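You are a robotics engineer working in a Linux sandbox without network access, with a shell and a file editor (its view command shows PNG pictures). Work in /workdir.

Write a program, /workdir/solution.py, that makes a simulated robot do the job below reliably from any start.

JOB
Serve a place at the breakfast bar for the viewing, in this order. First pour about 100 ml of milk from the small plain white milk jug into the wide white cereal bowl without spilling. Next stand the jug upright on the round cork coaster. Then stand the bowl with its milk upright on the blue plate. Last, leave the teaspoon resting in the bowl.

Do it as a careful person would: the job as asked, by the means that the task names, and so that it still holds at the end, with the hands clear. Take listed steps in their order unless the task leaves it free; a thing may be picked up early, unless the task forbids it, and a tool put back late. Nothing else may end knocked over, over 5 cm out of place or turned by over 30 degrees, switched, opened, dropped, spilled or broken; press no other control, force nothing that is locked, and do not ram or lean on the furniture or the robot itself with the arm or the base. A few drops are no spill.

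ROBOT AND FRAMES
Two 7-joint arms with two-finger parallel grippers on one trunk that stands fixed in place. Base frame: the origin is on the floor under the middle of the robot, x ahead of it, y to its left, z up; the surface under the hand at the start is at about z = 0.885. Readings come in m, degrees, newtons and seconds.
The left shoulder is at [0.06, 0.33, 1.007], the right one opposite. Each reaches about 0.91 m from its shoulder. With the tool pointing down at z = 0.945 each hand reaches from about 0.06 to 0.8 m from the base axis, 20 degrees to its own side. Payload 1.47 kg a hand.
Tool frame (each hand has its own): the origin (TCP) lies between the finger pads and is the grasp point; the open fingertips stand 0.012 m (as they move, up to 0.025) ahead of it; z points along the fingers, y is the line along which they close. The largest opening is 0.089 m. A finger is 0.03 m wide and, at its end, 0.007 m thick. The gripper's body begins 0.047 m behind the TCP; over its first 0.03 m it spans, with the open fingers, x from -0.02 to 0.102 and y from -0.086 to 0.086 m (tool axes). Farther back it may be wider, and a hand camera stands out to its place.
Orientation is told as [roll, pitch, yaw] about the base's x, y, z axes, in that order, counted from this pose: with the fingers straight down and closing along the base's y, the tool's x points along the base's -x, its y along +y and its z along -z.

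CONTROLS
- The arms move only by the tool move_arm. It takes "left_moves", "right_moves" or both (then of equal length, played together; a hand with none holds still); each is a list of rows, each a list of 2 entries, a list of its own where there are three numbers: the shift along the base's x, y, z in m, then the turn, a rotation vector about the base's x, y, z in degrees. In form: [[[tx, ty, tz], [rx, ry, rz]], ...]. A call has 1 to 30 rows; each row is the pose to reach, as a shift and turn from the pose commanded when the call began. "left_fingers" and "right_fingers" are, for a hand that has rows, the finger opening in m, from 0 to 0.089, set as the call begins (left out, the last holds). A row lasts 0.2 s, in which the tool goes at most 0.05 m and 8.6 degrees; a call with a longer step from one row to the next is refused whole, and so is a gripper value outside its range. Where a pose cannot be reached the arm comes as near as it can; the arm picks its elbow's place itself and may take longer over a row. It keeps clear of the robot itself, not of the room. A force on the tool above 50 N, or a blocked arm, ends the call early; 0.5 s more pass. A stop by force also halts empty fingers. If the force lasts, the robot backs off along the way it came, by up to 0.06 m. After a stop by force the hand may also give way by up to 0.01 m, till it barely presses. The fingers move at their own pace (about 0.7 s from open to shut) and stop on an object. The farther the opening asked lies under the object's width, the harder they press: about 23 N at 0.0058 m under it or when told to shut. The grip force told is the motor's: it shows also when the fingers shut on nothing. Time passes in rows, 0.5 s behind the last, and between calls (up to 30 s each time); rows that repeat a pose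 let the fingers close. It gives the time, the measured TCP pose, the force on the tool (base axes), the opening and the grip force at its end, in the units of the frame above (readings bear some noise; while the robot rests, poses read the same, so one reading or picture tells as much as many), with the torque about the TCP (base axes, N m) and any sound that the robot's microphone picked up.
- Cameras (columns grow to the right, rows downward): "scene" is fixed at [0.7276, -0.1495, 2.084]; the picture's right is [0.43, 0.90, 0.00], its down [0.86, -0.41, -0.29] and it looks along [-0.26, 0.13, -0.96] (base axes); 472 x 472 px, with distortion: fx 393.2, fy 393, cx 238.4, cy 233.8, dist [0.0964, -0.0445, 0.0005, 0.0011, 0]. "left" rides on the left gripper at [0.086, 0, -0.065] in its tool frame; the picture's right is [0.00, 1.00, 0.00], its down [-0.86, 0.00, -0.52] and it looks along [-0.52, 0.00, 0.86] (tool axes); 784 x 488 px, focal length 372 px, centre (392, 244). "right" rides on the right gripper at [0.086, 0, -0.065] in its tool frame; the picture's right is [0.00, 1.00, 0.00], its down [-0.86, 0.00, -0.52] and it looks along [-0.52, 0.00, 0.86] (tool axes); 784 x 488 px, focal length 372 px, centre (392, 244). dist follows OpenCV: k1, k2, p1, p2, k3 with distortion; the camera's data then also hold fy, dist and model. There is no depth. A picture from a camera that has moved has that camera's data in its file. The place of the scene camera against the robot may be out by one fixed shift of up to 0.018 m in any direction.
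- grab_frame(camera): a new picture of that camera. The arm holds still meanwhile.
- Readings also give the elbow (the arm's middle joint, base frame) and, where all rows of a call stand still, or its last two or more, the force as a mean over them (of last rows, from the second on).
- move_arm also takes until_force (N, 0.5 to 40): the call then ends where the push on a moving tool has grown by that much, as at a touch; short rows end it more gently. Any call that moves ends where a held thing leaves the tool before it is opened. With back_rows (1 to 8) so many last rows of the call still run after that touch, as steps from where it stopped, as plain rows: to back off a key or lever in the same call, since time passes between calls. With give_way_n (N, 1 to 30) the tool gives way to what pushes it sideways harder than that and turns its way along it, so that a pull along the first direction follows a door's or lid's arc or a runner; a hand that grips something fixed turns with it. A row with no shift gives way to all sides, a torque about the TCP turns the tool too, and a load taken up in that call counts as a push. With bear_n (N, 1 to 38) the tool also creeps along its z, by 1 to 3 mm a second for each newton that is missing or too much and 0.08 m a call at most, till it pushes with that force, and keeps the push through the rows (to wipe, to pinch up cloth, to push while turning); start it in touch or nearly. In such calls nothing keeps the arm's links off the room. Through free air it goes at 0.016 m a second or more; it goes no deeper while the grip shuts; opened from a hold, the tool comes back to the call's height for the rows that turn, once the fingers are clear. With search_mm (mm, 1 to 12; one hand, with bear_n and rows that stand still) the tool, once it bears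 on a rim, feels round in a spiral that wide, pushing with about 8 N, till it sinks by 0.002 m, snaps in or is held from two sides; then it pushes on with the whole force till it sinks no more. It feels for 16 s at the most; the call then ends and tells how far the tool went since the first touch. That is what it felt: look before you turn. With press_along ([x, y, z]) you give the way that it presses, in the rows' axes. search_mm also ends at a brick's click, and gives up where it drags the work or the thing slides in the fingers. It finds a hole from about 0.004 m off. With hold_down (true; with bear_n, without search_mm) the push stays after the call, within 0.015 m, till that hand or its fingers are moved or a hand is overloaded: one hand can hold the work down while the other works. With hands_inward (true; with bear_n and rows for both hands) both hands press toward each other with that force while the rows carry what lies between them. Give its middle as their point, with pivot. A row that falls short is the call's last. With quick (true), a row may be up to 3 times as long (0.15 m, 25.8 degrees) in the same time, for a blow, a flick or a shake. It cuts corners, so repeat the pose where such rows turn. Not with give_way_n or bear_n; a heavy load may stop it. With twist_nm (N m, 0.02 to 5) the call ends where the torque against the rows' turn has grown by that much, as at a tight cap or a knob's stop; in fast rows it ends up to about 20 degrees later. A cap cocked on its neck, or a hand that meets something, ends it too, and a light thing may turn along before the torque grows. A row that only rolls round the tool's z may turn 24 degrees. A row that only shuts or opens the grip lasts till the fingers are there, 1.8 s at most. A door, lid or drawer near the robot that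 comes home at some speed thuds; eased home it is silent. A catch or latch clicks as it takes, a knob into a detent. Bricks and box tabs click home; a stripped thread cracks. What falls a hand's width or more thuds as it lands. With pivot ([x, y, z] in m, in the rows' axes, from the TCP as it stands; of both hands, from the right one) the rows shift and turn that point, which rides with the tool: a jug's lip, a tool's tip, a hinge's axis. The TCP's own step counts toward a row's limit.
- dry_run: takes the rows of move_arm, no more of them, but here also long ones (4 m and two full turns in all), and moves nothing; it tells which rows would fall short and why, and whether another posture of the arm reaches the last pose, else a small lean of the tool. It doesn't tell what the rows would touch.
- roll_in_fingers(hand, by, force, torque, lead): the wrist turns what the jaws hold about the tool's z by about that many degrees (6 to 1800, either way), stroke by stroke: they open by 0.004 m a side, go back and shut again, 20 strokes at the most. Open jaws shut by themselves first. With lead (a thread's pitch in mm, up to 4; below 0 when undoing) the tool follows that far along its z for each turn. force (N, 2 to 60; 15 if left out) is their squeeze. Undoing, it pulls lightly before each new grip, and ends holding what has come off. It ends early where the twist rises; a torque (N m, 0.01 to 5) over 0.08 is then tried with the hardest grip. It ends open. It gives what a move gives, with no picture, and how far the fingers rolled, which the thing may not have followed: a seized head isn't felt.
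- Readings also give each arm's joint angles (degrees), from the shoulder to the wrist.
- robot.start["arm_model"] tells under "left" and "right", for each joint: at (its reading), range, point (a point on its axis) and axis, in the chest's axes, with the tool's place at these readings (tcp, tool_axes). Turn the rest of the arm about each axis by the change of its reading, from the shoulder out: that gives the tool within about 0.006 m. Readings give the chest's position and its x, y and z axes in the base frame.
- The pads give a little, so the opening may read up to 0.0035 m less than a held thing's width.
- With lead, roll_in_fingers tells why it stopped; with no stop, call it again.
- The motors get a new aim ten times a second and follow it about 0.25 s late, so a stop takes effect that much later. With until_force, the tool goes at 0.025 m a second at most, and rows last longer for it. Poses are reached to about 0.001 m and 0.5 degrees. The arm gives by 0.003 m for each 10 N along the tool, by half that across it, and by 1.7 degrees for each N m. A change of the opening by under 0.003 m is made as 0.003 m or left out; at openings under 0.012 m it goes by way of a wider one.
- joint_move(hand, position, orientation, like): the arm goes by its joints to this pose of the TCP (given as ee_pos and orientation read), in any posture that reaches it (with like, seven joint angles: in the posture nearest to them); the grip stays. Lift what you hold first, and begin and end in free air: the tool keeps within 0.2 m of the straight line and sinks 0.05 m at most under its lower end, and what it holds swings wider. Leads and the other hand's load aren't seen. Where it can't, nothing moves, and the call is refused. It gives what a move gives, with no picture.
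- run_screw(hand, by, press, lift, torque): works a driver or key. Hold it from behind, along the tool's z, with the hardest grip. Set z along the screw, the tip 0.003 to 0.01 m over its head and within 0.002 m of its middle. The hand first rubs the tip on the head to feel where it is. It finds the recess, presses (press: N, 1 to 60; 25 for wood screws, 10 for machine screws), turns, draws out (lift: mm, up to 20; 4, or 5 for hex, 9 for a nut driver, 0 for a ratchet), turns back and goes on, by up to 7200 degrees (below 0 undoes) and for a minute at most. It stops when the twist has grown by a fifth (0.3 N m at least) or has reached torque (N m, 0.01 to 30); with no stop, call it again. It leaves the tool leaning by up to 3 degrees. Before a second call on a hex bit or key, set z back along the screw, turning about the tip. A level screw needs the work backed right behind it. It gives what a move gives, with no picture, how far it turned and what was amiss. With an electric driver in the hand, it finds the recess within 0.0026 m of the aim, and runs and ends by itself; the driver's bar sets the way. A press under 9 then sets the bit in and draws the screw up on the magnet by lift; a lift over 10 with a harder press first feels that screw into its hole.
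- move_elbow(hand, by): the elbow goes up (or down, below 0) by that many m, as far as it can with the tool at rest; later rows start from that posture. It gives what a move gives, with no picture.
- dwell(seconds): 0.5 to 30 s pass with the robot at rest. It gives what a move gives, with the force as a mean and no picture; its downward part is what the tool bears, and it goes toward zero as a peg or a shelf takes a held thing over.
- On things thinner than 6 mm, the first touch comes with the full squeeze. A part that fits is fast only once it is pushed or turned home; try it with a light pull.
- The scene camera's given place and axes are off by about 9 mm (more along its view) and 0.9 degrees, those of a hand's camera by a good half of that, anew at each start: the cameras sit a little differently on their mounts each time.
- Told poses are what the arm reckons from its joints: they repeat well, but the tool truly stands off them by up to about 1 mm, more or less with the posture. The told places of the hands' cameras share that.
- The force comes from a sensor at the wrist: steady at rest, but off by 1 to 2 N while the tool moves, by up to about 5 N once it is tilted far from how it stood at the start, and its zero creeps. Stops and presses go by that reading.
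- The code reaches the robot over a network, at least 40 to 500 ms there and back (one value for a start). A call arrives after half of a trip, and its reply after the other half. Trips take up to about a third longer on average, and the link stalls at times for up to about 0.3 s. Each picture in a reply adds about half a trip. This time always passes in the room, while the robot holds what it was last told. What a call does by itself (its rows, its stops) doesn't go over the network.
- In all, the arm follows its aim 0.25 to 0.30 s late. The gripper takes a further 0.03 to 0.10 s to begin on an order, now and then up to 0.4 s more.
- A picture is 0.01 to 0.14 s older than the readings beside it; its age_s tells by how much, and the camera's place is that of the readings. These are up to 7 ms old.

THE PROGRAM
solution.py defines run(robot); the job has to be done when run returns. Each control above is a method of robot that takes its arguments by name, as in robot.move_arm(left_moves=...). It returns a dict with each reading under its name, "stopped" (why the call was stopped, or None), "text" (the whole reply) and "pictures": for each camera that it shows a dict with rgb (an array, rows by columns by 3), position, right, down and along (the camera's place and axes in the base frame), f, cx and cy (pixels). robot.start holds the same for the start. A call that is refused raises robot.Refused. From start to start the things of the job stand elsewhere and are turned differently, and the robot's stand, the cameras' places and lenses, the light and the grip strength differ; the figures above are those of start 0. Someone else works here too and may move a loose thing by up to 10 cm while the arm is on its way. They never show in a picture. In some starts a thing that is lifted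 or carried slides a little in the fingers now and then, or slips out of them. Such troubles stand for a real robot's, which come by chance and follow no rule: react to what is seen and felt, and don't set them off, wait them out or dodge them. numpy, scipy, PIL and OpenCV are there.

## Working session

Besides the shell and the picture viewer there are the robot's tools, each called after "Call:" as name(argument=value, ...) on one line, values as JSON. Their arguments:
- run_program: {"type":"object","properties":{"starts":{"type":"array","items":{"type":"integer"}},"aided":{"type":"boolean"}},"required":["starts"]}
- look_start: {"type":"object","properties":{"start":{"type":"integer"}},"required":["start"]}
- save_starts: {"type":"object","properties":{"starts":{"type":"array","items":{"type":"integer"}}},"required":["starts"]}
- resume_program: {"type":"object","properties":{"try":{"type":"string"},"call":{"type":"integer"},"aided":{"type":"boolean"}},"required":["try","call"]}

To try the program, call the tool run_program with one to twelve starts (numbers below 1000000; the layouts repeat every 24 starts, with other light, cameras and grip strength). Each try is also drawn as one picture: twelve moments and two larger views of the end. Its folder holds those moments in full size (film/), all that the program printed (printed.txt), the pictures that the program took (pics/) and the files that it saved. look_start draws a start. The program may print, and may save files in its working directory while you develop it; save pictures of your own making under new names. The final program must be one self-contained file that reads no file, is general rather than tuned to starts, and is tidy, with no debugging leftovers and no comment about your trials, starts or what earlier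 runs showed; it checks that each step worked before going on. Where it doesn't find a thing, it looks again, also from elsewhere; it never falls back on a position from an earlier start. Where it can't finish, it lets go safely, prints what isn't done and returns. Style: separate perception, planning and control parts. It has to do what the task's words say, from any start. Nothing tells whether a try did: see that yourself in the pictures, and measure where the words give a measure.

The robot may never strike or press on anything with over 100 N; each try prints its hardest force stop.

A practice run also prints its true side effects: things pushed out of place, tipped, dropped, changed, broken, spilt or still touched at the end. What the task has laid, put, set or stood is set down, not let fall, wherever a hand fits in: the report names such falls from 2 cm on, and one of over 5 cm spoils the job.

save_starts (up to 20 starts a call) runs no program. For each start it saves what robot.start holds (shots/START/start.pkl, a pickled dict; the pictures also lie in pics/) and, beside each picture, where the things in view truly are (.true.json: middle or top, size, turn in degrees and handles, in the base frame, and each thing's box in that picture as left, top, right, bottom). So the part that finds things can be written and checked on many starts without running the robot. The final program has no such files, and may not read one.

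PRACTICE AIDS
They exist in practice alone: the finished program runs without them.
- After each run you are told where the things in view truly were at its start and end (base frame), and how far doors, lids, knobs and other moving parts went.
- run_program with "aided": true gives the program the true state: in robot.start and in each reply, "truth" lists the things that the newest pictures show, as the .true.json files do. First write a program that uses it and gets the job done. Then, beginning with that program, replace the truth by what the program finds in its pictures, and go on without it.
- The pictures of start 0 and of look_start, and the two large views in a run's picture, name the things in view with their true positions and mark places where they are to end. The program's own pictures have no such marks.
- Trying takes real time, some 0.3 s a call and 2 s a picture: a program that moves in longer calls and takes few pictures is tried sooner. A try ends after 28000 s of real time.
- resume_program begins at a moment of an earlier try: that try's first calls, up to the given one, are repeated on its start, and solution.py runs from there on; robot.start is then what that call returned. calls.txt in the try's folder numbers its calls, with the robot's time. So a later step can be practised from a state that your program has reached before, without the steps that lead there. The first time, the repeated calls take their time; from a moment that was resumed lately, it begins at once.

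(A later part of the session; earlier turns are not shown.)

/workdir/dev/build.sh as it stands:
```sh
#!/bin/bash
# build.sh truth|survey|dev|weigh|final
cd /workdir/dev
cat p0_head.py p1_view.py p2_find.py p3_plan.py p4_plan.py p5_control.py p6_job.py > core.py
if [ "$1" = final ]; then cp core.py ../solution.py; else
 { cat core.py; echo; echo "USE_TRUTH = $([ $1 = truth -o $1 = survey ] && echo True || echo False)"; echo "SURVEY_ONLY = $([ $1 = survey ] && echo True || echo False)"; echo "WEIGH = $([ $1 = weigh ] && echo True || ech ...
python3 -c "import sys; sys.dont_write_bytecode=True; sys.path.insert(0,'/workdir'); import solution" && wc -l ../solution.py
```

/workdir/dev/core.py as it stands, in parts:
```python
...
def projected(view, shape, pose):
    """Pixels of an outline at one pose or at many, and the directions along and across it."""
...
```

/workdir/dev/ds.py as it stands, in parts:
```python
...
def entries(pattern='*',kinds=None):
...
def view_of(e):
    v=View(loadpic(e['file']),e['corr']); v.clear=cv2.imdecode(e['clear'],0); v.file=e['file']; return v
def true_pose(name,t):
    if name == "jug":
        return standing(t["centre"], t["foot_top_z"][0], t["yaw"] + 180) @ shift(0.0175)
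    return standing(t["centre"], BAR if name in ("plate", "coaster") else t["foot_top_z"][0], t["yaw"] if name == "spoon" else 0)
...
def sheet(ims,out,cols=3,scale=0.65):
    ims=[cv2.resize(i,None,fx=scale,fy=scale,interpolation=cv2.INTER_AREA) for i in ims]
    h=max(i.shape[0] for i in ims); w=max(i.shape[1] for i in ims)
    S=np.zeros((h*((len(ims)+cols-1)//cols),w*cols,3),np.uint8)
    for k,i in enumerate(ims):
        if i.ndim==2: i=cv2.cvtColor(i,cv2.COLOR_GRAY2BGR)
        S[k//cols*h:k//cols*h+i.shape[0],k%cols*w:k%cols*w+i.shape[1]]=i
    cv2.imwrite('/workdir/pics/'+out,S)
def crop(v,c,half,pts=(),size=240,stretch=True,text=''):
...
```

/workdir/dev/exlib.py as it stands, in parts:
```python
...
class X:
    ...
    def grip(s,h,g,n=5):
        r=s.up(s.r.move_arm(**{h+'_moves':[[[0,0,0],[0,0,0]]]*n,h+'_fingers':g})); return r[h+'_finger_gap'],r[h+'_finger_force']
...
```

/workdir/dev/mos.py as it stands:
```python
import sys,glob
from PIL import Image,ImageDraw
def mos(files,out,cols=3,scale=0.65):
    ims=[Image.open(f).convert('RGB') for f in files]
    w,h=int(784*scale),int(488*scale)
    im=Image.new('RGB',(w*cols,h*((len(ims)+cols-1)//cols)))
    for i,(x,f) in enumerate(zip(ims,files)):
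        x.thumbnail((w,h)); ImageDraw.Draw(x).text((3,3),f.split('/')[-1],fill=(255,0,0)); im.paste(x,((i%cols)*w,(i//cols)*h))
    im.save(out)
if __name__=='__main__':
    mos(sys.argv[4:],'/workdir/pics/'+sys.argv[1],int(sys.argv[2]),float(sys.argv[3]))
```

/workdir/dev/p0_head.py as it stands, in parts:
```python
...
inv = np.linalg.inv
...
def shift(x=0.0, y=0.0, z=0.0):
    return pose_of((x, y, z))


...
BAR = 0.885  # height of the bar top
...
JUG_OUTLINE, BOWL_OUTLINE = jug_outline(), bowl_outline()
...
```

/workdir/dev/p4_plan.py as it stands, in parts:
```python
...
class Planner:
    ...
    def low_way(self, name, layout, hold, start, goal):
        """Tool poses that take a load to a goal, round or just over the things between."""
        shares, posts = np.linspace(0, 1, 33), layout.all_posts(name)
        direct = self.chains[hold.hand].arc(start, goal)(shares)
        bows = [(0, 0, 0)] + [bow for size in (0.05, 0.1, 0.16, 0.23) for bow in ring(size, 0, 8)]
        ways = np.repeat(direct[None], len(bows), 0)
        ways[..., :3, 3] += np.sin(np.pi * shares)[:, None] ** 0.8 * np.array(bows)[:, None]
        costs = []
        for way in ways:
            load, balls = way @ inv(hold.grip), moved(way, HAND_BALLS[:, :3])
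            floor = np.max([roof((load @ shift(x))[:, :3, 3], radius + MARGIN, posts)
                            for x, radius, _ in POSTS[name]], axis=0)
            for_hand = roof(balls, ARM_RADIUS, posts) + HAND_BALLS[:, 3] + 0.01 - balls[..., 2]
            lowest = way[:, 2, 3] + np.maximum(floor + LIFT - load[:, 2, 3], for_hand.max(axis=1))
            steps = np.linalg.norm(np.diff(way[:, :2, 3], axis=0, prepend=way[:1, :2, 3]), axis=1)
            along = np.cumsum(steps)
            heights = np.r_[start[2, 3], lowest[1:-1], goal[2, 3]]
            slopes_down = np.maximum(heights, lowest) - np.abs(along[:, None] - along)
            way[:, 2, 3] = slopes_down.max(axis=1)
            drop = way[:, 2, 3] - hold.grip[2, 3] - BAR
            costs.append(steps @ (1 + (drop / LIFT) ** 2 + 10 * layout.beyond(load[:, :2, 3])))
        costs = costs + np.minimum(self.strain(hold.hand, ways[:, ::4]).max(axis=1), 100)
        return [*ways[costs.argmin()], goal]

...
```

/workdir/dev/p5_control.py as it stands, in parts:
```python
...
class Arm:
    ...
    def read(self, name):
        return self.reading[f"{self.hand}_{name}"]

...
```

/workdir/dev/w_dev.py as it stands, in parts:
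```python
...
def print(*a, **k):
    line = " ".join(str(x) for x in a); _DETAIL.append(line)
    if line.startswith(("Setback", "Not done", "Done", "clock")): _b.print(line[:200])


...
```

View /workdir/runs/026_start0/film.png

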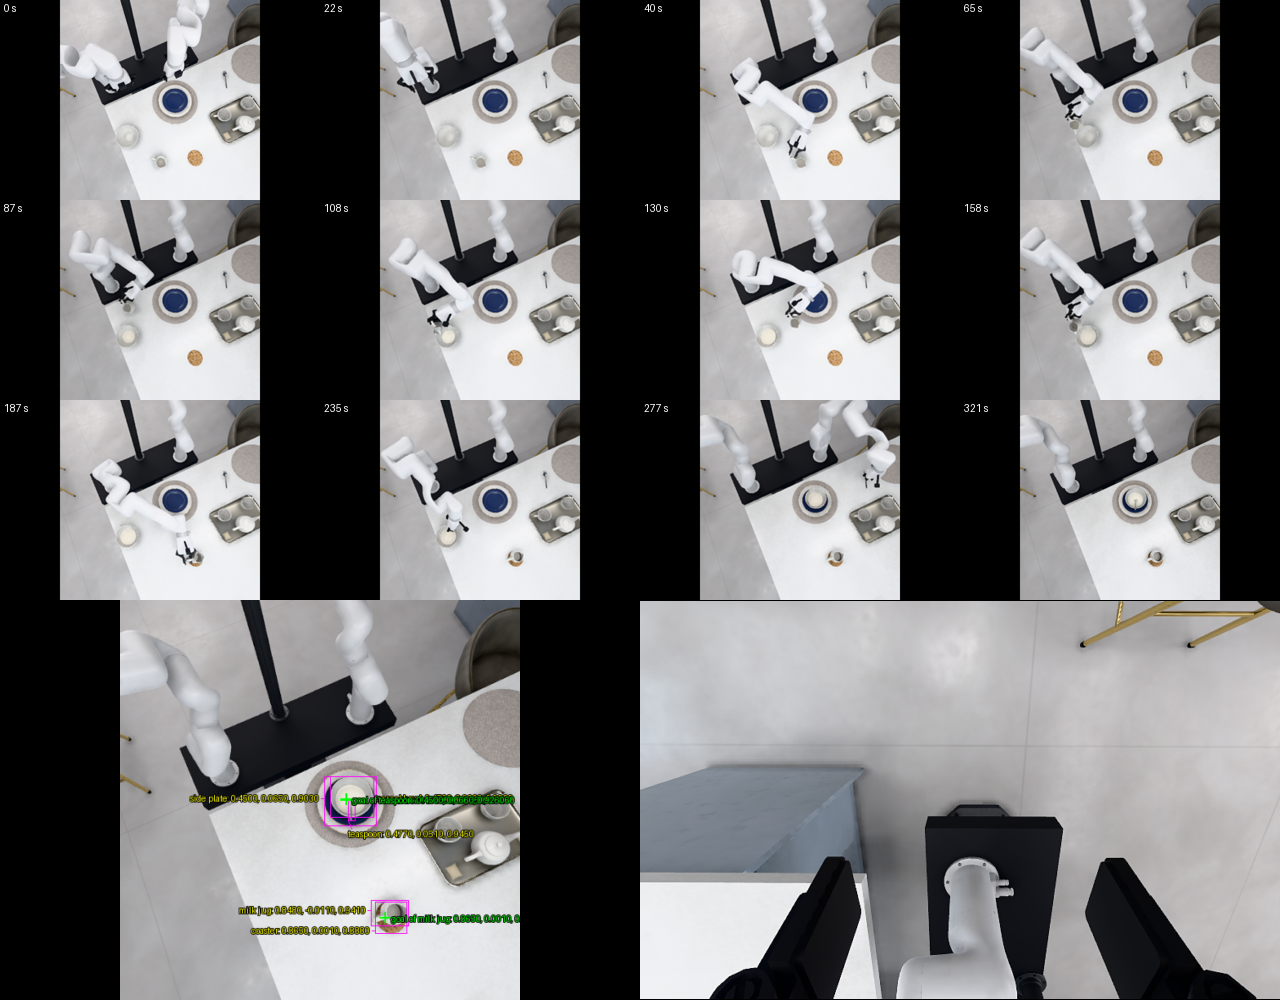

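```bash
cd /workdir/runs/026_start0/pics; python3 /workdir/dev/mos.py a.png 3 0.62 018_right.png 021_right.png 028_right.png 035_right.png 055_right.png 076_right.png 095_right.png 098_right.png 102_right.png 108_right.png 111_right.png 127_right.png; cat ../../026_start1/detail.txt | grep -v "pic[1-4] "| head -70
```

```text
   map 59 968
[10] t=23 PLAN jug right pitch 18 skew 90 goal (0.4070,-0.2330,0.978) h0
   [14] pic5 jug:  (0.8447,0.0469,0.885) h-17 s1.00 d0 
   [16] pic6 jug:  (0.8447,0.0469,0.885) h-17 s1.00 d0 
   [20] pic7 close jug 0.86 d1.0 true-exp [0. 0. 0.] 0 tilt 0
   [22] pic8 close jug 0.73 d0.6 true-exp [0. 0. 0.] 0 tilt 0
   [23] shut gap 0.0160 force 27.7 F [-0.2, -1.1, 2.3] z 0.9516
   [24] way 0.59/0.57 foot mm [20 20 26 26 26 26 21 20 20 34 72 93]
   [28] pic9 in hand s0.78 turn [-1.  2. -1.] tilt 2 true 3
   pic9 held jug tilt 3/0 off [-1. -0. -5.] gap 0.016
   [28] pic9 bowl:  (0.4930,-0.2330,0.885) h0 s1.00 d0 
   pic9 MILK None [0.0458 0.1281]
   [28] way 0.45/0.25 foot mm [93 20 20 20 20 20 23 41 58 79 88 93]
   [36] GAP ('jug', 0.016) -> 0.0155
   [39] TIP to rest 125 weighed 43
   [39] way 0.44/0.25 foot mm [92 88 80 60 44 25 20 20 20 20 41 93]
   [43] pic10 in hand s0.79 turn [-1.  2. -1.] tilt 2 true 3
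   pic10 held jug tilt 3/0 off [-0.  0. -6.] gap 0.0155
   [43] pic10 bowl:  (0.4930,-0.2330,0.885) h0 s1.00 d0 
   pic10 MILK 28.12500000000001 [0.0163 0.509 ]
   [43] way 0.45/0.25 foot mm [93 20 20 20 20 20 23 41 58 79 88 93]
   [54] TIP to rest 53 weighed 86
   [54] way 0.45/0.25 foot mm [93 88 71 52 35 20 20 20 20 20 41 93]
   [58] pic11 in hand s0.93 turn [-0.  3. -1.] tilt 3 true 3
   pic11 held jug tilt 3/0 off [-1.  0. -6.] gap 0.0155
   [58] pic11 bowl:  (0.4930,-0.2330,0.885) h0 s1.00 d0 
   pic11 MILK 99.81250000000011 [0.0288 0.5109]
[58] t=137 PLAN jug right pitch 18 skew 90 goal (0.6980,-0.1330,0.891) h-135
   [58] way 0.77/0.47 foot mm [93 20 21 47 26 26 26 26 26 20 36 93]
   DRY right hand would fall short: row 13, 14, 15, 16 (row 13: the arm is stretched; short by 0.016 m and 5.0 degrees; another posture of the arm reaches the last pose)
Setback: the right arm can't reach [0.53 0.03 1.04]
[60] t=141 PLAN jug right pitch 18 skew 90 goal (0.6980,-0.1330,0.891) h-120
   [60] way 0.63/0.42 foot mm [93 20 21 46 47 47 47 26 26 20 51 93]
   [64] pic12 in hand s0.88 turn [-2.  3. -0.] tilt 3 true 3
   pic12 held jug tilt 3/1 off [-0.  1. -5.] gap 0.0155
   [64] pic12 coaster:  (0.6980,-0.1330,0.885) h0 s1.00 d0 
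   [64] way 0.28/0.24 foot mm [93 54 20 20 26 26 26 26 26 26 26 26]
   DRY right hand would fall short: row 12, 13, 14, 15, 16 (row 12: the arm is stretched; short by 0.008 m and 0.0 degrees; another posture of the arm reaches the last pose)
Setback: the right arm can't reach [ 0.73 -0.07  0.98]
[66] t=159 PLAN jug right pitch 18 skew 90 goal (0.6980,-0.1330,0.891) h-90
   [66] way 0.13/0.12 foot mm [93 84 88 88 88 88 88 88 88 88 88 93]
   [69] pic13 in hand s0.93 turn [-0.  4. -1.] tilt 4 true 4
   pic13 held jug tilt 4/0 off [-0.  0. -6.] gap 0.0155
   [69] pic13 coaster:  (0.6980,-0.1330,0.885) h0 s1.00 d0 
   [69] way 0.44/0.24 foot mm [93 88 88 70 48 28 23 20 20 26 26 26]
   [73] pic14 in hand s0.75 turn [ 0.  4. -1.] tilt 4 true 4
   pic14 held jug tilt 4/0 off [-1.  0. -7.] gap 0.0155
   [78] pic15 close jug 0.79 d2.0 true-exp [-2.5 -1.9  0. ] -3 tilt 0
   [81] pic16 close jug 0.87 d1.2 true-exp [0. 0. 0.] 0 tilt 0
   [81] release jug dz 4.8 gap 0.03
   [85] pic17 jug:  (0.6961,-0.1305,0.891) h-93 s1.00 d0 
   [85] pic17 coaster:  (0.6980,-0.1330,0.885) h0 s1.00 d0 
[85] t=190 PLAN bowl right pitch 70 skew 75 goal (0.3500,0.1650,0.898) h45
   [90] pic18 bowl:  (0.4930,-0.2330,0.885) h0 s1.00 d0 
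   [92] pic19 bowl:  (0.4930,-0.2330,0.885) h0 s1.00 d0 
   [96] pic20 close bowl 0.65 d1.4 true-exp [0. 0. 0.] 0 tilt 0
   [98] pic21 close bowl 0.56 d1.5 true-exp [0. 0. 0.] 0 tilt 0
   [99] shut gap 0.0127 force 27.2 F [-0.9, -0.3, -0.3] z 0.9463
   [100] way 0.46/0.41 foot mm [20 20 20 20 20 20 23 48 48 48 48 33]
   pic22 held bowl tilt 1/0 off [-0.  1. -1.] gap 0.0127
   [104] pic22 plate:  (0.3500,0.1650,0.885) h0 s1.00 d0 
   [106] release bowl dz -0.7 gap 0.0127
   [111] pic23 bowl:  (0.3490,0.1660,0.898) h0 s1.00 d1 
   [111] pic23 plate:  (0.3500,0.1650,0.885) h0 s1.00 d0 
[111] t=239 PLAN spoon left pitch 90 skew 180 goal (0.3804,0.1841,0.942) h-150
   [117] pic24 spoon:  (0.2090,0.5820,0.885) h75 s1.00 d0 
   [119] pic25 spoon:  (0.2090,0.5820,0.885) h75 s1.00 d0 
   [123] pic26 close spoon 0.77 d0.3 true-exp [0. 0. 0.] 0 tilt 0
   [125] pic27 close spoon 0.70 d0.3 true-exp [0. 0. 0.] 0 tilt 0
   [127] shut gap 0.0080 force 28.0 F [-0.7, 0.2, 0.1] z 0.9120
```

View /workdir/pics/a.png

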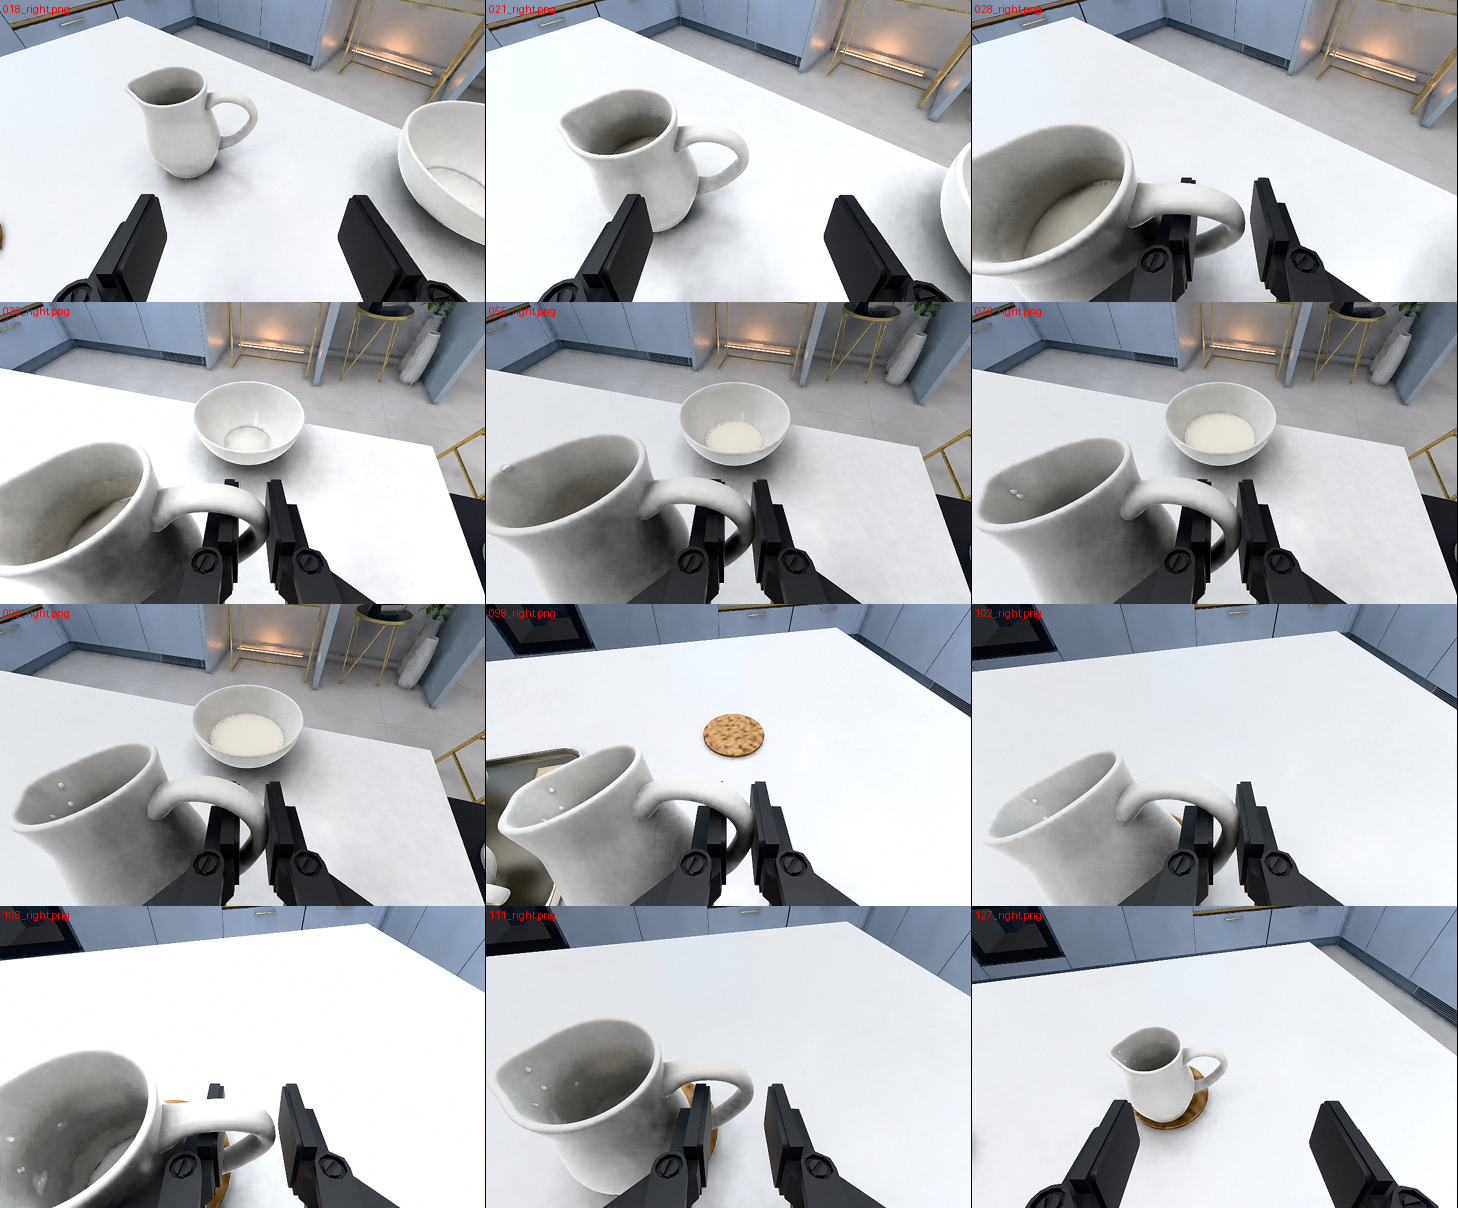

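```bash
cd /workdir/dev; python3 - <<'E'
import re
s=open('p4_plan.py').read()
s=s.replace("""            heights = np.r_[start[2, 3], lowest[1:-1], goal[2, 3]]
            slopes_down = np.maximum(heights, lowest) - np.abs(along[:, None] - along)
            way[:, 2, 3] = slopes_down.max(axis=1)
            drop = way[:, 2, 3] - hold.grip[2, 3] - BAR
""","""            ends = np.maximum(direct[[0, -1], 2, 3], lowest[[0, -1]])
            heights = np.r_[ends[0], np.maximum(lowest[1:-1], direct[:, 2, 3].min()), ends[1]]
            way[:, 2, 3] = (heights - np.abs(along[:, None] - along)).max(axis=1)
            drop = (way @ inv(hold.grip))[:, 2, 3] - BAR
""")
open('p4_plan.py','w').write(s)
E
./build.sh dev
```

```text
1807 ../solution.py
```

Call:
run_program(starts=[0,2,3,4,5,6], aided=true)

```text
start 0: the program ran to its end; ended at 1261 s after 591 calls; force stops 0; side effects: none; picture: runs/027_start0/film.png
truly, at the start (base frame, m): milk jug middle [0.768, -0.227, 0.935], turned -141.0 degrees; cereal bowl middle [0.538, -0.346, 0.919], turned 100.0 degrees; coaster middle [0.861, 0.002, 0.888], turned -7.0 degrees; side plate middle [0.45, 0.065, 0.903], turned -90.0 degrees; teaspoon middle [0.469, 0.489, 0.892], turned 156.0 degrees; dinner plate middle [0.45, 0.065, 0.899], turned -90.0 degrees; round place mat middle [0.45, 0.065, 0.886], turned -90.0 degrees
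truly, at the end (base frame, m): milk jug middle [0.768, -0.227, 0.935], turned -141.0 degrees; cereal bowl middle [0.538, -0.346, 0.919], turned 100.0 degrees; coaster middle [0.861, 0.002, 0.888], turned -7.0 degrees; side plate middle [0.45, 0.065, 0.903], turned -90.0 degrees; teaspoon middle [0.469, 0.489, 0.892], turned 156.0 degrees
Setback: can't get hold of the jug
Setback: can't get hold of the jug
Setback: can't get hold of the jug
Setback: can't get hold of the jug
Setback: can't get hold of the jug
Setback: can't get hold of the jug
Not done: pour the milk into the bowl
Not done: stand the jug on the coaster
Not done: stand the bowl on the plate
Not done: leave the spoon in the bowl
jug@5:miss0.53 jug@7:miss0.57 jug@9:miss0.55 jug@11:miss0.53 jug@13:miss0.54 jug@15:miss0.54 jug@17:miss0.55 jug@19:miss0.52 jug@21:miss0.52 jug@23:miss0.52 jug@25:miss0.54 jug@27:miss0.53 jug@29:miss0.52 jug@31:miss0.54 jug@33:miss0.49 jug@35:miss0.52 jug@37:miss0.51 jug@39:miss0.50 jug@41:miss0.53 jug@43:miss0.54 jug@45:miss0.54 jug@47:miss0.54 jug@49:miss0.51 jug@51:miss0.52 jug@53:miss0.52 jug@55:miss0.51 jug@57:miss0.53 jug@59:miss0.48 jug@61:miss0.51 jug@63:miss0.51 jug@65:miss0.50 jug@67:miss0.52 jug@69:miss0.50 jug@71:miss0.52 jug@73:miss0.52 jug@75:miss0.52 jug@77:miss0.48 jug@79:miss0.49 jug@81:miss0.51 jug@83:miss0.49 jug@85:miss0.46 jug@87:miss0.41 jug@89:miss0.45 jug@91:miss0.46
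clock 1260.5 calls 591 pics 148 cpu 328

start 2: the program ran to its end; ended at 353 s after 181 calls; force stops 0; side effects: none; picture: runs/027_start2/film.png
truly, at the start (base frame, m): milk jug middle [0.683, 0.126, 0.935], turned -163.0 degrees; cereal bowl middle [0.568, -0.252, 0.919], turned -43.0 degrees; coaster middle [0.921, -0.199, 0.888], turned -8.0 degrees; side plate middle [0.4, 0.065, 0.903], turned -90.0 degrees; teaspoon middle [0.382, 0.368, 0.892], turned 86.0 degrees; dinner plate middle [0.4, 0.065, 0.899], turned -90.0 degrees; round place mat middle [0.4, 0.065, 0.886], turned -90.0 degrees
truly, at the end (base frame, m): milk jug middle [0.901, -0.198, 0.941], turned 137.0 degrees; cereal bowl middle [0.401, 0.065, 0.932], turned -13.0 degrees; coaster middle [0.921, -0.199, 0.888], turned -7.0 degrees; side plate middle [0.4, 0.065, 0.903], turned -90.0 degrees; teaspoon middle [0.423, 0.043, 0.946], turned 134.0 degrees
truly, parts that move: tap lever turns from 0 (shut) to 50 (open) degrees: 0 at the start, 0 to 0 on the way, 0 at the end
Setback: the right arm can't reach [ 0.58 -0.55  1.05]
Setback: stopped in row 7 (left hand): the held thing left the tool; the commanded pose is now the measured one
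Done, with about 117 ml of milk in the bowl
held@9:turn8 ml0/0.06 w-2 held@10:turn4 ml0/0.30 w71 ml0/0.34 w46 ml0/0.33 jug@17:miss0.47 bowl@19:moved23 close-bowl@23:0.53 spoon@30:moved33 streak0.44
clock 352.5 calls 181 pics 36 cpu 52

start 3: the program ran to its end; ended at 1114 s after 587 calls; force stops 0; side effects: none; picture: runs/027_start3/film.png
truly, at the start (base frame, m): milk jug middle [0.838, -0.06, 0.935], turned 73.0 degrees; cereal bowl middle [0.52, -0.26, 0.919], turned 89.0 degrees; coaster middle [0.794, -0.234, 0.888], turned 27.0 degrees; side plate middle [0.45, 0.015, 0.903], turned -90.0 degrees; teaspoon middle [0.317, 0.353, 0.892], turned 80.0 degrees; dinner plate middle [0.45, 0.015, 0.899], turned -90.0 degrees; round place mat middle [0.45, 0.015, 0.886], turned -90.0 degrees
truly, at the end (base frame, m): milk jug middle [0.838, -0.06, 0.935], turned 73.0 degrees; cereal bowl middle [0.52, -0.26, 0.919], turned 89.0 degrees; coaster middle [0.794, -0.234, 0.888], turned 27.0 degrees; side plate middle [0.45, 0.015, 0.903], turned -90.0 degrees; teaspoon middle [0.317, 0.353, 0.892], turned 80.0 degrees
Setback: can't get hold of the jug
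Setback: can't get hold of the jug
Setback: can't get hold of the jug
Setback: can't get hold of the jug
Setback: can't get hold of the jug
Setback: can't get hold of the jug
Not done: pour the milk into the bowl
Not done: stand the jug on the coaster
Not done: stand the bowl on the plate
Not done: leave the spoon in the bowl
jug@5:miss0.55 jug@7:miss0.57 jug@9:miss0.57 jug@11:miss0.55 jug@13:miss0.57 jug@15:miss0.55 jug@17:miss0.57 jug@19:miss0.55 jug@21:miss0.55 jug@23:miss0.55 jug@25:miss0.57 jug@27:miss0.55 jug@29:miss0.55 jug@31:miss0.55 jug@33:miss0.55 jug@35:miss0.57 jug@37:miss0.54 jug@39:miss0.56 jug@41:miss0.54 jug@43:miss0.54 jug@45:miss0.56 jug@47:miss0.56 jug@49:miss0.55 jug@51:miss0.53 jug@53:miss0.55 jug@55:miss0.54 jug@57:miss0.53 jug@59:miss0.55 jug@61:miss0.55 jug@63:miss0.52 jug@65:miss0.51 jug@67:miss0.52 jug@69:miss0.52 jug@71:miss0.52 jug@73:miss0.55 jug@75:miss0.53 jug@77:miss0.54 jug@79:miss0.52 jug@81:miss0.51 jug@83:miss0.51 jug@85:miss0.53 jug@87:miss0.51 jug@89:miss0.53 jug@91:miss0.51
clock 1114.3 calls 587 pics 148 cpu 332

start 4: the program ran to its end; ended at 989 s after 602 calls; force stops 0; side effects: none; picture: runs/027_start4/film.png
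truly, at the start (base frame, m): milk jug middle [0.934, -0.22, 0.935], turned 41.0 degrees; cereal bowl middle [0.327, -0.018, 0.919], turned -178.0 degrees; coaster middle [0.636, -0.267, 0.888], turned -64.0 degrees; side plate middle [0.647, 0.152, 0.903], turned -135.0 degrees; teaspoon middle [0.74, 0.46, 0.892], turned -170.0 degrees
truly, at the end (base frame, m): milk jug middle [0.758, -0.154, 0.935], turned 64.0 degrees; cereal bowl middle [0.327, -0.018, 0.919], turned -178.0 degrees; coaster middle [0.636, -0.267, 0.888], turned -64.0 degrees; side plate middle [0.647, 0.152, 0.903], turned -135.0 degrees; teaspoon middle [0.74, 0.46, 0.892], turned -170.0 degrees
Setback: can't get hold of the jug
Setback: can't get hold of the jug
Setback: can't get hold of the jug
Setback: can't get hold of the jug
Setback: can't get hold of the jug
Setback: can't get hold of the jug
Not done: pour the milk into the bowl
Not done: stand the jug on the coaster
Not done: stand the bowl on the plate
Not done: leave the spoon in the bowl
held@9:turn7 jug@10:miss0.48 jug@12:miss0.50 jug@14:miss0.50 jug@16:miss0.50 jug@18:miss0.50 jug@20:miss0.50 jug@22:miss0.48 jug@24:miss0.50 jug@26:miss0.50 jug@28:miss0.48 jug@30:miss0.50 jug@32:miss0.48 jug@34:miss0.49 jug@36:miss0.50 jug@38:miss0.48 jug@40:miss0.50 jug@42:miss0.49 jug@44:miss0.48 jug@46:miss0.49 jug@48:miss0.49 jug@50:miss0.48 jug@52:miss0.51 jug@54:miss0.48 jug@56:miss0.49 jug@58:miss0.52 jug@60:miss0.52 jug@62:miss0.50 jug@64:miss0.50 jug@66:miss0.49 jug@68:miss0.49 jug@70:miss0.48 jug@72:miss0.49 jug@74:miss0.49 jug@76:miss0.49 jug@78:miss0.48 jug@80:miss0.49 jug@82:miss0.51 jug@84:miss0.49 jug@86:miss0.49 jug@88:miss0.48 jug@90:miss0.51 jug@92:miss0.49 jug@94:miss0.49
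clock 989.4 calls 602 pics 151 cpu 323

start 5: the program ran to its end; ended at 197 s after 76 calls; force stops 0; side effects: milk jug is still touched; picture: runs/027_start5/film.png
truly, at the start (base frame, m): milk jug middle [0.755, -0.033, 0.935], turned 123.0 degrees; cereal bowl middle [0.43, -0.267, 0.919], turned 140.0 degrees; coaster middle [0.783, -0.204, 0.888], turned 155.0 degrees; side plate middle [0.45, 0.015, 0.903], turned -90.0 degrees; teaspoon middle [0.384, 0.366, 0.892], turned -92.0 degrees; dinner plate middle [0.45, 0.015, 0.899], turned -90.0 degrees; round place mat middle [0.45, 0.015, 0.886], turned -90.0 degrees
truly, at the end (base frame, m): milk jug middle [0.182, -0.136, 1.045], turned 64.0 degrees; cereal bowl middle [0.43, -0.267, 0.919], turned 140.0 degrees; coaster middle [0.783, -0.204, 0.888], turned 155.0 degrees; side plate middle [0.45, 0.015, 0.903], turned -90.0 degrees; teaspoon middle [0.384, 0.366, 0.892], turned -92.0 degrees; dinner plate middle [0.45, 0.015, 0.899], turned -90.0 degrees; round place mat middle [0.45, 0.015, 0.886], turned -90.0 degrees
Setback: the left arm can't reach [ 0.53 -0.16  1.06]
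Setback: the left arm can't reach [0.44 0.   1.05]
Setback: no way to handle the jug
Setback: no way to handle the jug
Setback: no way to handle the jug
Setback: no way to handle the jug
Setback: no way to handle the jug
Setback: no way to handle the jug
Setback: no place to put the jug down
Setback: no place to put the jug down
Setback: no place to put the jug down
Setback: no place to put the jug down
Setback: no place to put the jug down
Setback: no place to put the jug down
Not done: take the hands clear
Not done: stand the jug on the coaster
Not done: stand the bowl on the plate
Not done: leave the spoon in the bowl
gap-jug15.6>14.8 held@9:turn15 ml0/0.11 held@10:turn4 ml0/0.05 w4 ml0/0.31 gap-jug14.0>13.3 w102 held@12:turn12 ml0/0.39
clock 196.6 calls 76 pics 12 cpu 63

start 6: the program ran to its end; ended at 386 s after 199 calls; force stops 0; side effects: none; picture: runs/027_start6/film.png
truly, at the start (base frame, m): milk jug middle [0.911, 0.14, 0.935], turned 41.0 degrees; cereal bowl middle [0.404, -0.247, 0.919], turned -65.0 degrees; coaster middle [0.882, -0.043, 0.888], turned -86.0 degrees; side plate middle [0.5, 0.115, 0.903], turned -90.0 degrees; teaspoon middle [0.528, 0.582, 0.892], turned -20.0 degrees; dinner plate middle [0.5, 0.115, 0.899], turned -90.0 degrees; round place mat middle [0.5, 0.115, 0.886], turned -90.0 degrees
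truly, at the end (base frame, m): milk jug middle [0.873, -0.058, 0.941], turned -105.0 degrees; cereal bowl middle [0.501, 0.113, 0.932], turned -50.0 degrees; coaster middle [0.882, -0.043, 0.888], turned -86.0 degrees; side plate middle [0.5, 0.115, 0.903], turned -90.0 degrees; teaspoon middle [0.538, 0.123, 0.947], turned 169.0 degrees
truly, parts that move: tap lever turns from 0 (shut) to 50 (open) degrees: 0 at the start, 0 to 0 on the way, 0 at the end
Setback: the right arm can't reach [ 0.35 -0.05  1.04]
Setback: the right arm can't reach [ 0.4  -0.05  1.04]
Setback: the left arm can't reach [0.54 0.09 1.04]
Setback: stopped in row 18 (left hand): the held thing left the tool; the commanded pose is now the measured one
Done, with about 96 ml of milk in the bowl
held@9:turn10 gap-jug16.0>15.2 held@15:turn6 ml0/0.16 w25 ml11/0.42 gap-jug15.2>14.4 w112 ml96/0.50 jug@22:miss0.51 close-bowl@27:0.54 spoon@34:moved47 streak0.30
clock 386.4 calls 199 pics 40 cpu 68
```

```bash
cd /workdir/dev; cat > t_side.py <<'E'
from ds import *
ims=[];seen=set()
for e in entries('02[67]_*',['jug']):
    if e['args'][1]>0.5 or 'milk jug' not in e['truth']: continue
    v=view_of(e); T=true_pose('jug',e['truth']['milk jug'])
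    d=T[:3,3]+(0,0,.07)-v.camera[:3,3]; el=np.degrees(np.arcsin(-d[2]/np.linalg.norm(d)))
    key=(e['name'][4:],round(np.linalg.norm(d),1))
    if el>55 or key in seen: continue
    seen.add(key)
    at,_,_=projected(v,JUG_OUTLINE,T)
    ims.append(crop(v,(T@shift(-0.015,0,0.06))[:3,3],0.075,[(at,(0,0,255))],size=380,stretch=False,text=f"{e['name']} {e['n']} el{el:.0f} s{e['out'][1]:.2f}"))
print(len(ims))
sheet(ims[:12],'a.png',4,1.0)
E
python3 t_side.py
```

```text
7
```

View /workdir/pics/a.png

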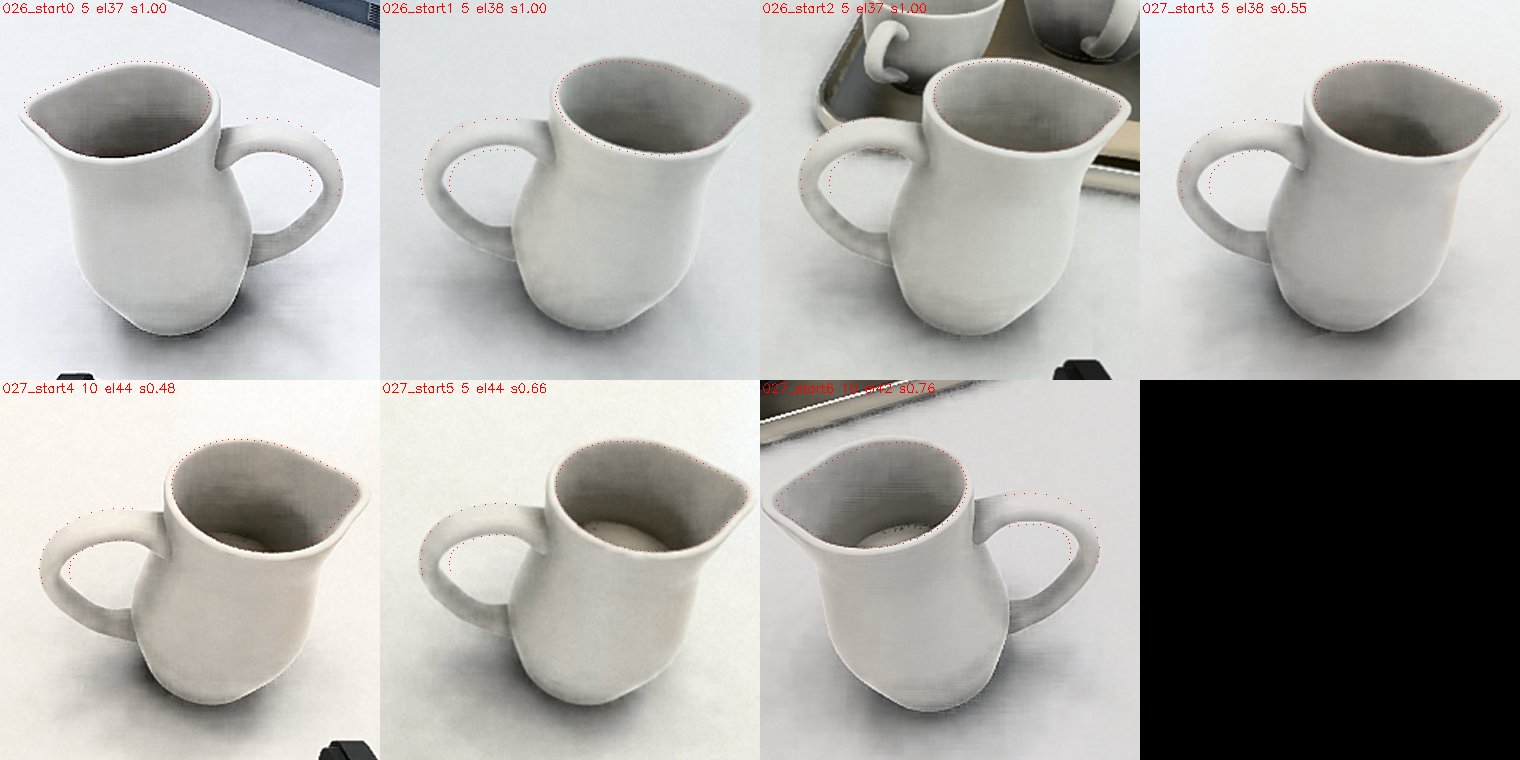

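```bash
cd /workdir/dev; cat t_model.py | head -60; cat t_find.py; ls /workdir/runs | awk -F_ '{print $1}' | uniq -c | tr '\n' ' '
```

```text
from ds import *
from scipy.optimize import minimize
name=sys.argv[1]
O={'jug':JUG_OUTLINE,'bowl':BOWL_OUTLINE,'spoon':SPOON_OUTLINE}[name]
V=[]
for e in entries('0*',[name]):
    t=e['truth'].get(NAMES[name])
    if not t or t.get('tilt',0)>1 or e['name']=='008_start48': continue
    v=view_of(e); T=true_pose(name,t); top=O.points[:,2].max()
    if v.shows(v.pixels(moved(T,O.points))[None]).mean()<.65: continue
    near=v.coarsened(T[:3,3]+(0,0,top),0.0005 if name!='spoon' else .0007)
    V.append([near,T,T])
print(len(V)); pickle.dump(0,open('/tmp/x','wb'))
def jug(p):
    rin,rout,h,amp,wid,ex,dz,hr=p[:8]
    ang=np.linspace(-180,180,72,endpoint=False); b=np.exp(-np.abs(ang/wid)**ex)
    rim=ring((rin+rout)/2+amp*b,h+dz*b,72); w=(rout-rin)/2
    H=JUG_HANDLE+np.reshape(p[8:],(-1,2))
    along=np.linspace(0,len(H)-1,18); x,z=(np.interp(along,np.arange(len(H)),c) for c in H.T)
    return joined(outline(rim,-w,1),outline(rim[::3],w),*(outline(np.c_[x,0*x,z],s*hr) for s in(-1,1)))
def bowl(p):
    rim=ring(p[0],p[1],120); return joined(outline(rim,-p[2],1),outline(rim[::2],p[3]))
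def spoon(p):
    x=np.linspace(p[0],0.018,28); z=np.interp(x,(-.066,-.04,-.01,.018),p[1:5])
    stem=np.c_[x,0*x,z]; head=ring(1,0,32)[2:-1]*(p[5],p[6],1)+(p[7],0,0); head[:,2]=p[8]+(head[:,0]-p[7])*p[9]
    end=ring(p[10],p[1],12)[3:10]*(-1,1,1)+(p[0]+.001,0,0); w=np.interp(x,(-.06,.015),(p[10],p[11]))
    return joined(outline(stem,w),outline(stem,-w),outline(head),outline(end))
mk,p,sc={'jug':(jug,[.0268,.0297,.0985,.008,20,1.6,0,.005]+[0]*14,[.001,.001,.001,.001,3,.3,.001,.001]+[.0015]*14),
 'bowl':(bowl,[.0732,.067,.002,.001],[.0005,.001,.0005,.0005]),
 'spoon':(spoon,[-.066,.008,.008,.008,.008,.023,.0145,.046,.008,0,.004,.002],[.002]*5+[.001]*3+[.002,.1,.0005,.0005])}[name]
p=np.array(p,float); sc=np.array(sc); k=.3 if name=='spoon' else 1
def val(p):
    S=mk(p); tot=0
    for v,T,P in V:
        sl,su,se=edge_profiles(v,v.light*k,S,P,np.zeros(1)); tot+=(np.sqrt(np.maximum(sl,0))*np.maximum(su,0)*se).mean()
    return tot/len(V)
for it in range(5):
    S=mk(p); ss=[]
    for x in V:
        f=fit_outline(x[0],x[0].light*k,S,x[2],[.003,.003,.0005,0,0,5 if name!='bowl' else 0],(6,3,2) if it==0 else (3,2)); x[2]=f.pose; ss.append(f.score)
    E=np.array([np.r_[(inv(x[1])@x[2])[:3,3]*1000,wrapped(heading_of(x[2])-heading_of(x[1]))] for x in V])
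    best=val(p); print(it,round(best,4),np.percentile(ss,[0,10,50]).round(2),'err',np.median(E,0).round(1),np.std(E,0).round(1),flush=True)
    for i in range(len(p)):
        for d in (1,-1,.4,-.4):
            q=p.copy(); q[i]+=d*sc[i]; x=val(q)
            if x>best: best,p=x,q
print(p.round(4))
if name=='jug': print((JUG_HANDLE+p[8:].reshape(-1,2)).round(4).tolist())
from ds import *
import ds
from multiprocessing import Pool
cv2.setNumThreads(1)
name=sys.argv[1]; pat=sys.argv[2] if len(sys.argv)>2 else '*'
def one(e):
    v=view_of(e); c,half=last_of(e,name); t=e['truth'].get(NAMES[name]); T=true_pose(name,t) if t else None
    t0=time.time(); r=FINDERS[name].find(v,c,half); dt=time.time()-t0
    vis=0
    if T is not None:
        pts={'jug':JUG_OUTLINE.points,'bowl':BOWL_OUTLINE.points,'coaster':COASTER_OUTLINE.points,'plate':PLATE_OUTLINE.points,'spoon':box(np.linspace(-.07,.07,20),[0],[.008])}[name]
        vis=v.shows(v.pixels(moved(T,pts))[None]).mean()
    o=dict(name=e['name'],n=e['n'],half=half,vis=vis,dt=dt,s=r.score if r else -1,err=None,false=-1,pose=r and r.pose)
    if r and T is not None:
        o['err']=np.r_[(r.pose-T)[:2,3]*1000,wrapped(heading_of(r.pose)-heading_of(T)) if name in('jug','spoon') else 0]
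    o['ok']=o['err'] is not None and np.hypot(*o['err'][:2])<(15 if half>.5 else 7) and abs(o['err'][2])<12
    if o['ok']:
        if FALSE:
            hull={'coaster':ring(.055,0,20),'plate':ring(.1,.02,20),'jug':np.r_[HULLS['jug']]}.get(name,HULLS.get(name))
            v.hide(moved(T,hull)); f=FINDERS[name].find(v,c,half); o['false']=f.score if f else -1; o['fpose']=f and f.pose
    else: o['false']=o['s']; o['fpose']=o['pose']
    return o
FALSE=len(sys.argv)<=3
with Pool(2) as p: R=p.map(one,list(entries(pat,[name])))
pickle.dump(R,open(f'/tmp/find_{name}.pkl','wb'))
f=lambda o:f"{o['name']}:{o['n']} vis{o['vis']:.2f} s{o['s']:.2f} {o['err'].round(1) if o['err'] is not None else ''}"
for tag,S in (('survey',[o for o in R if o['half']>.5]),('close',[o for o in R if o['half']<.5])):
    ok=[o for o in S if o['ok']]
    if not ok: continue
    E=np.array([o['err'] for o in ok])
    print(tag,len(S),'ok',len(ok),'time',np.mean([o['dt'] for o in S]).round(2),'err med',np.median(np.abs(E),0).round(1),'max',np.abs(E).max(0).round(1),'score pct',np.percentile([o['s'] for o in ok],[0,5,25,50]).round(2))
    print('  lowest ok:','; '.join(f(o) for o in sorted(ok,key=lambda o:o['s'])[:5]))
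    print('  missed:','; '.join(f(o) for o in S if not o['ok'] and o['vis']>.3))
    print('  top false:','; '.join(f"{o['name']}:{o['n']} {o['false']:.2f} {o['fpose'][:2,3].round(2)}" for o in sorted(S,key=lambda o:-o['false'])[:6] if o['false']>-1))
    if tag=='survey':
        runs=sorted(set(o['name'] for o in S)); print('  per run best true/false:',' '.join(f"{max([o['s'] for o in ok if o['name']==r],default=0):.2f}/{max(o['false'] for o in S if o['name']==r):.2f}" for r in runs))
      1 003       1 004       1 005       1 006       1 007       2 008       6 009       8 010       6 011       1 012       1 013       1 014       1 015       1 016       1 017       4 018       3 019       6 020       1 021       1 022       4 023       3 024       2 025       3 026       6 027 
```

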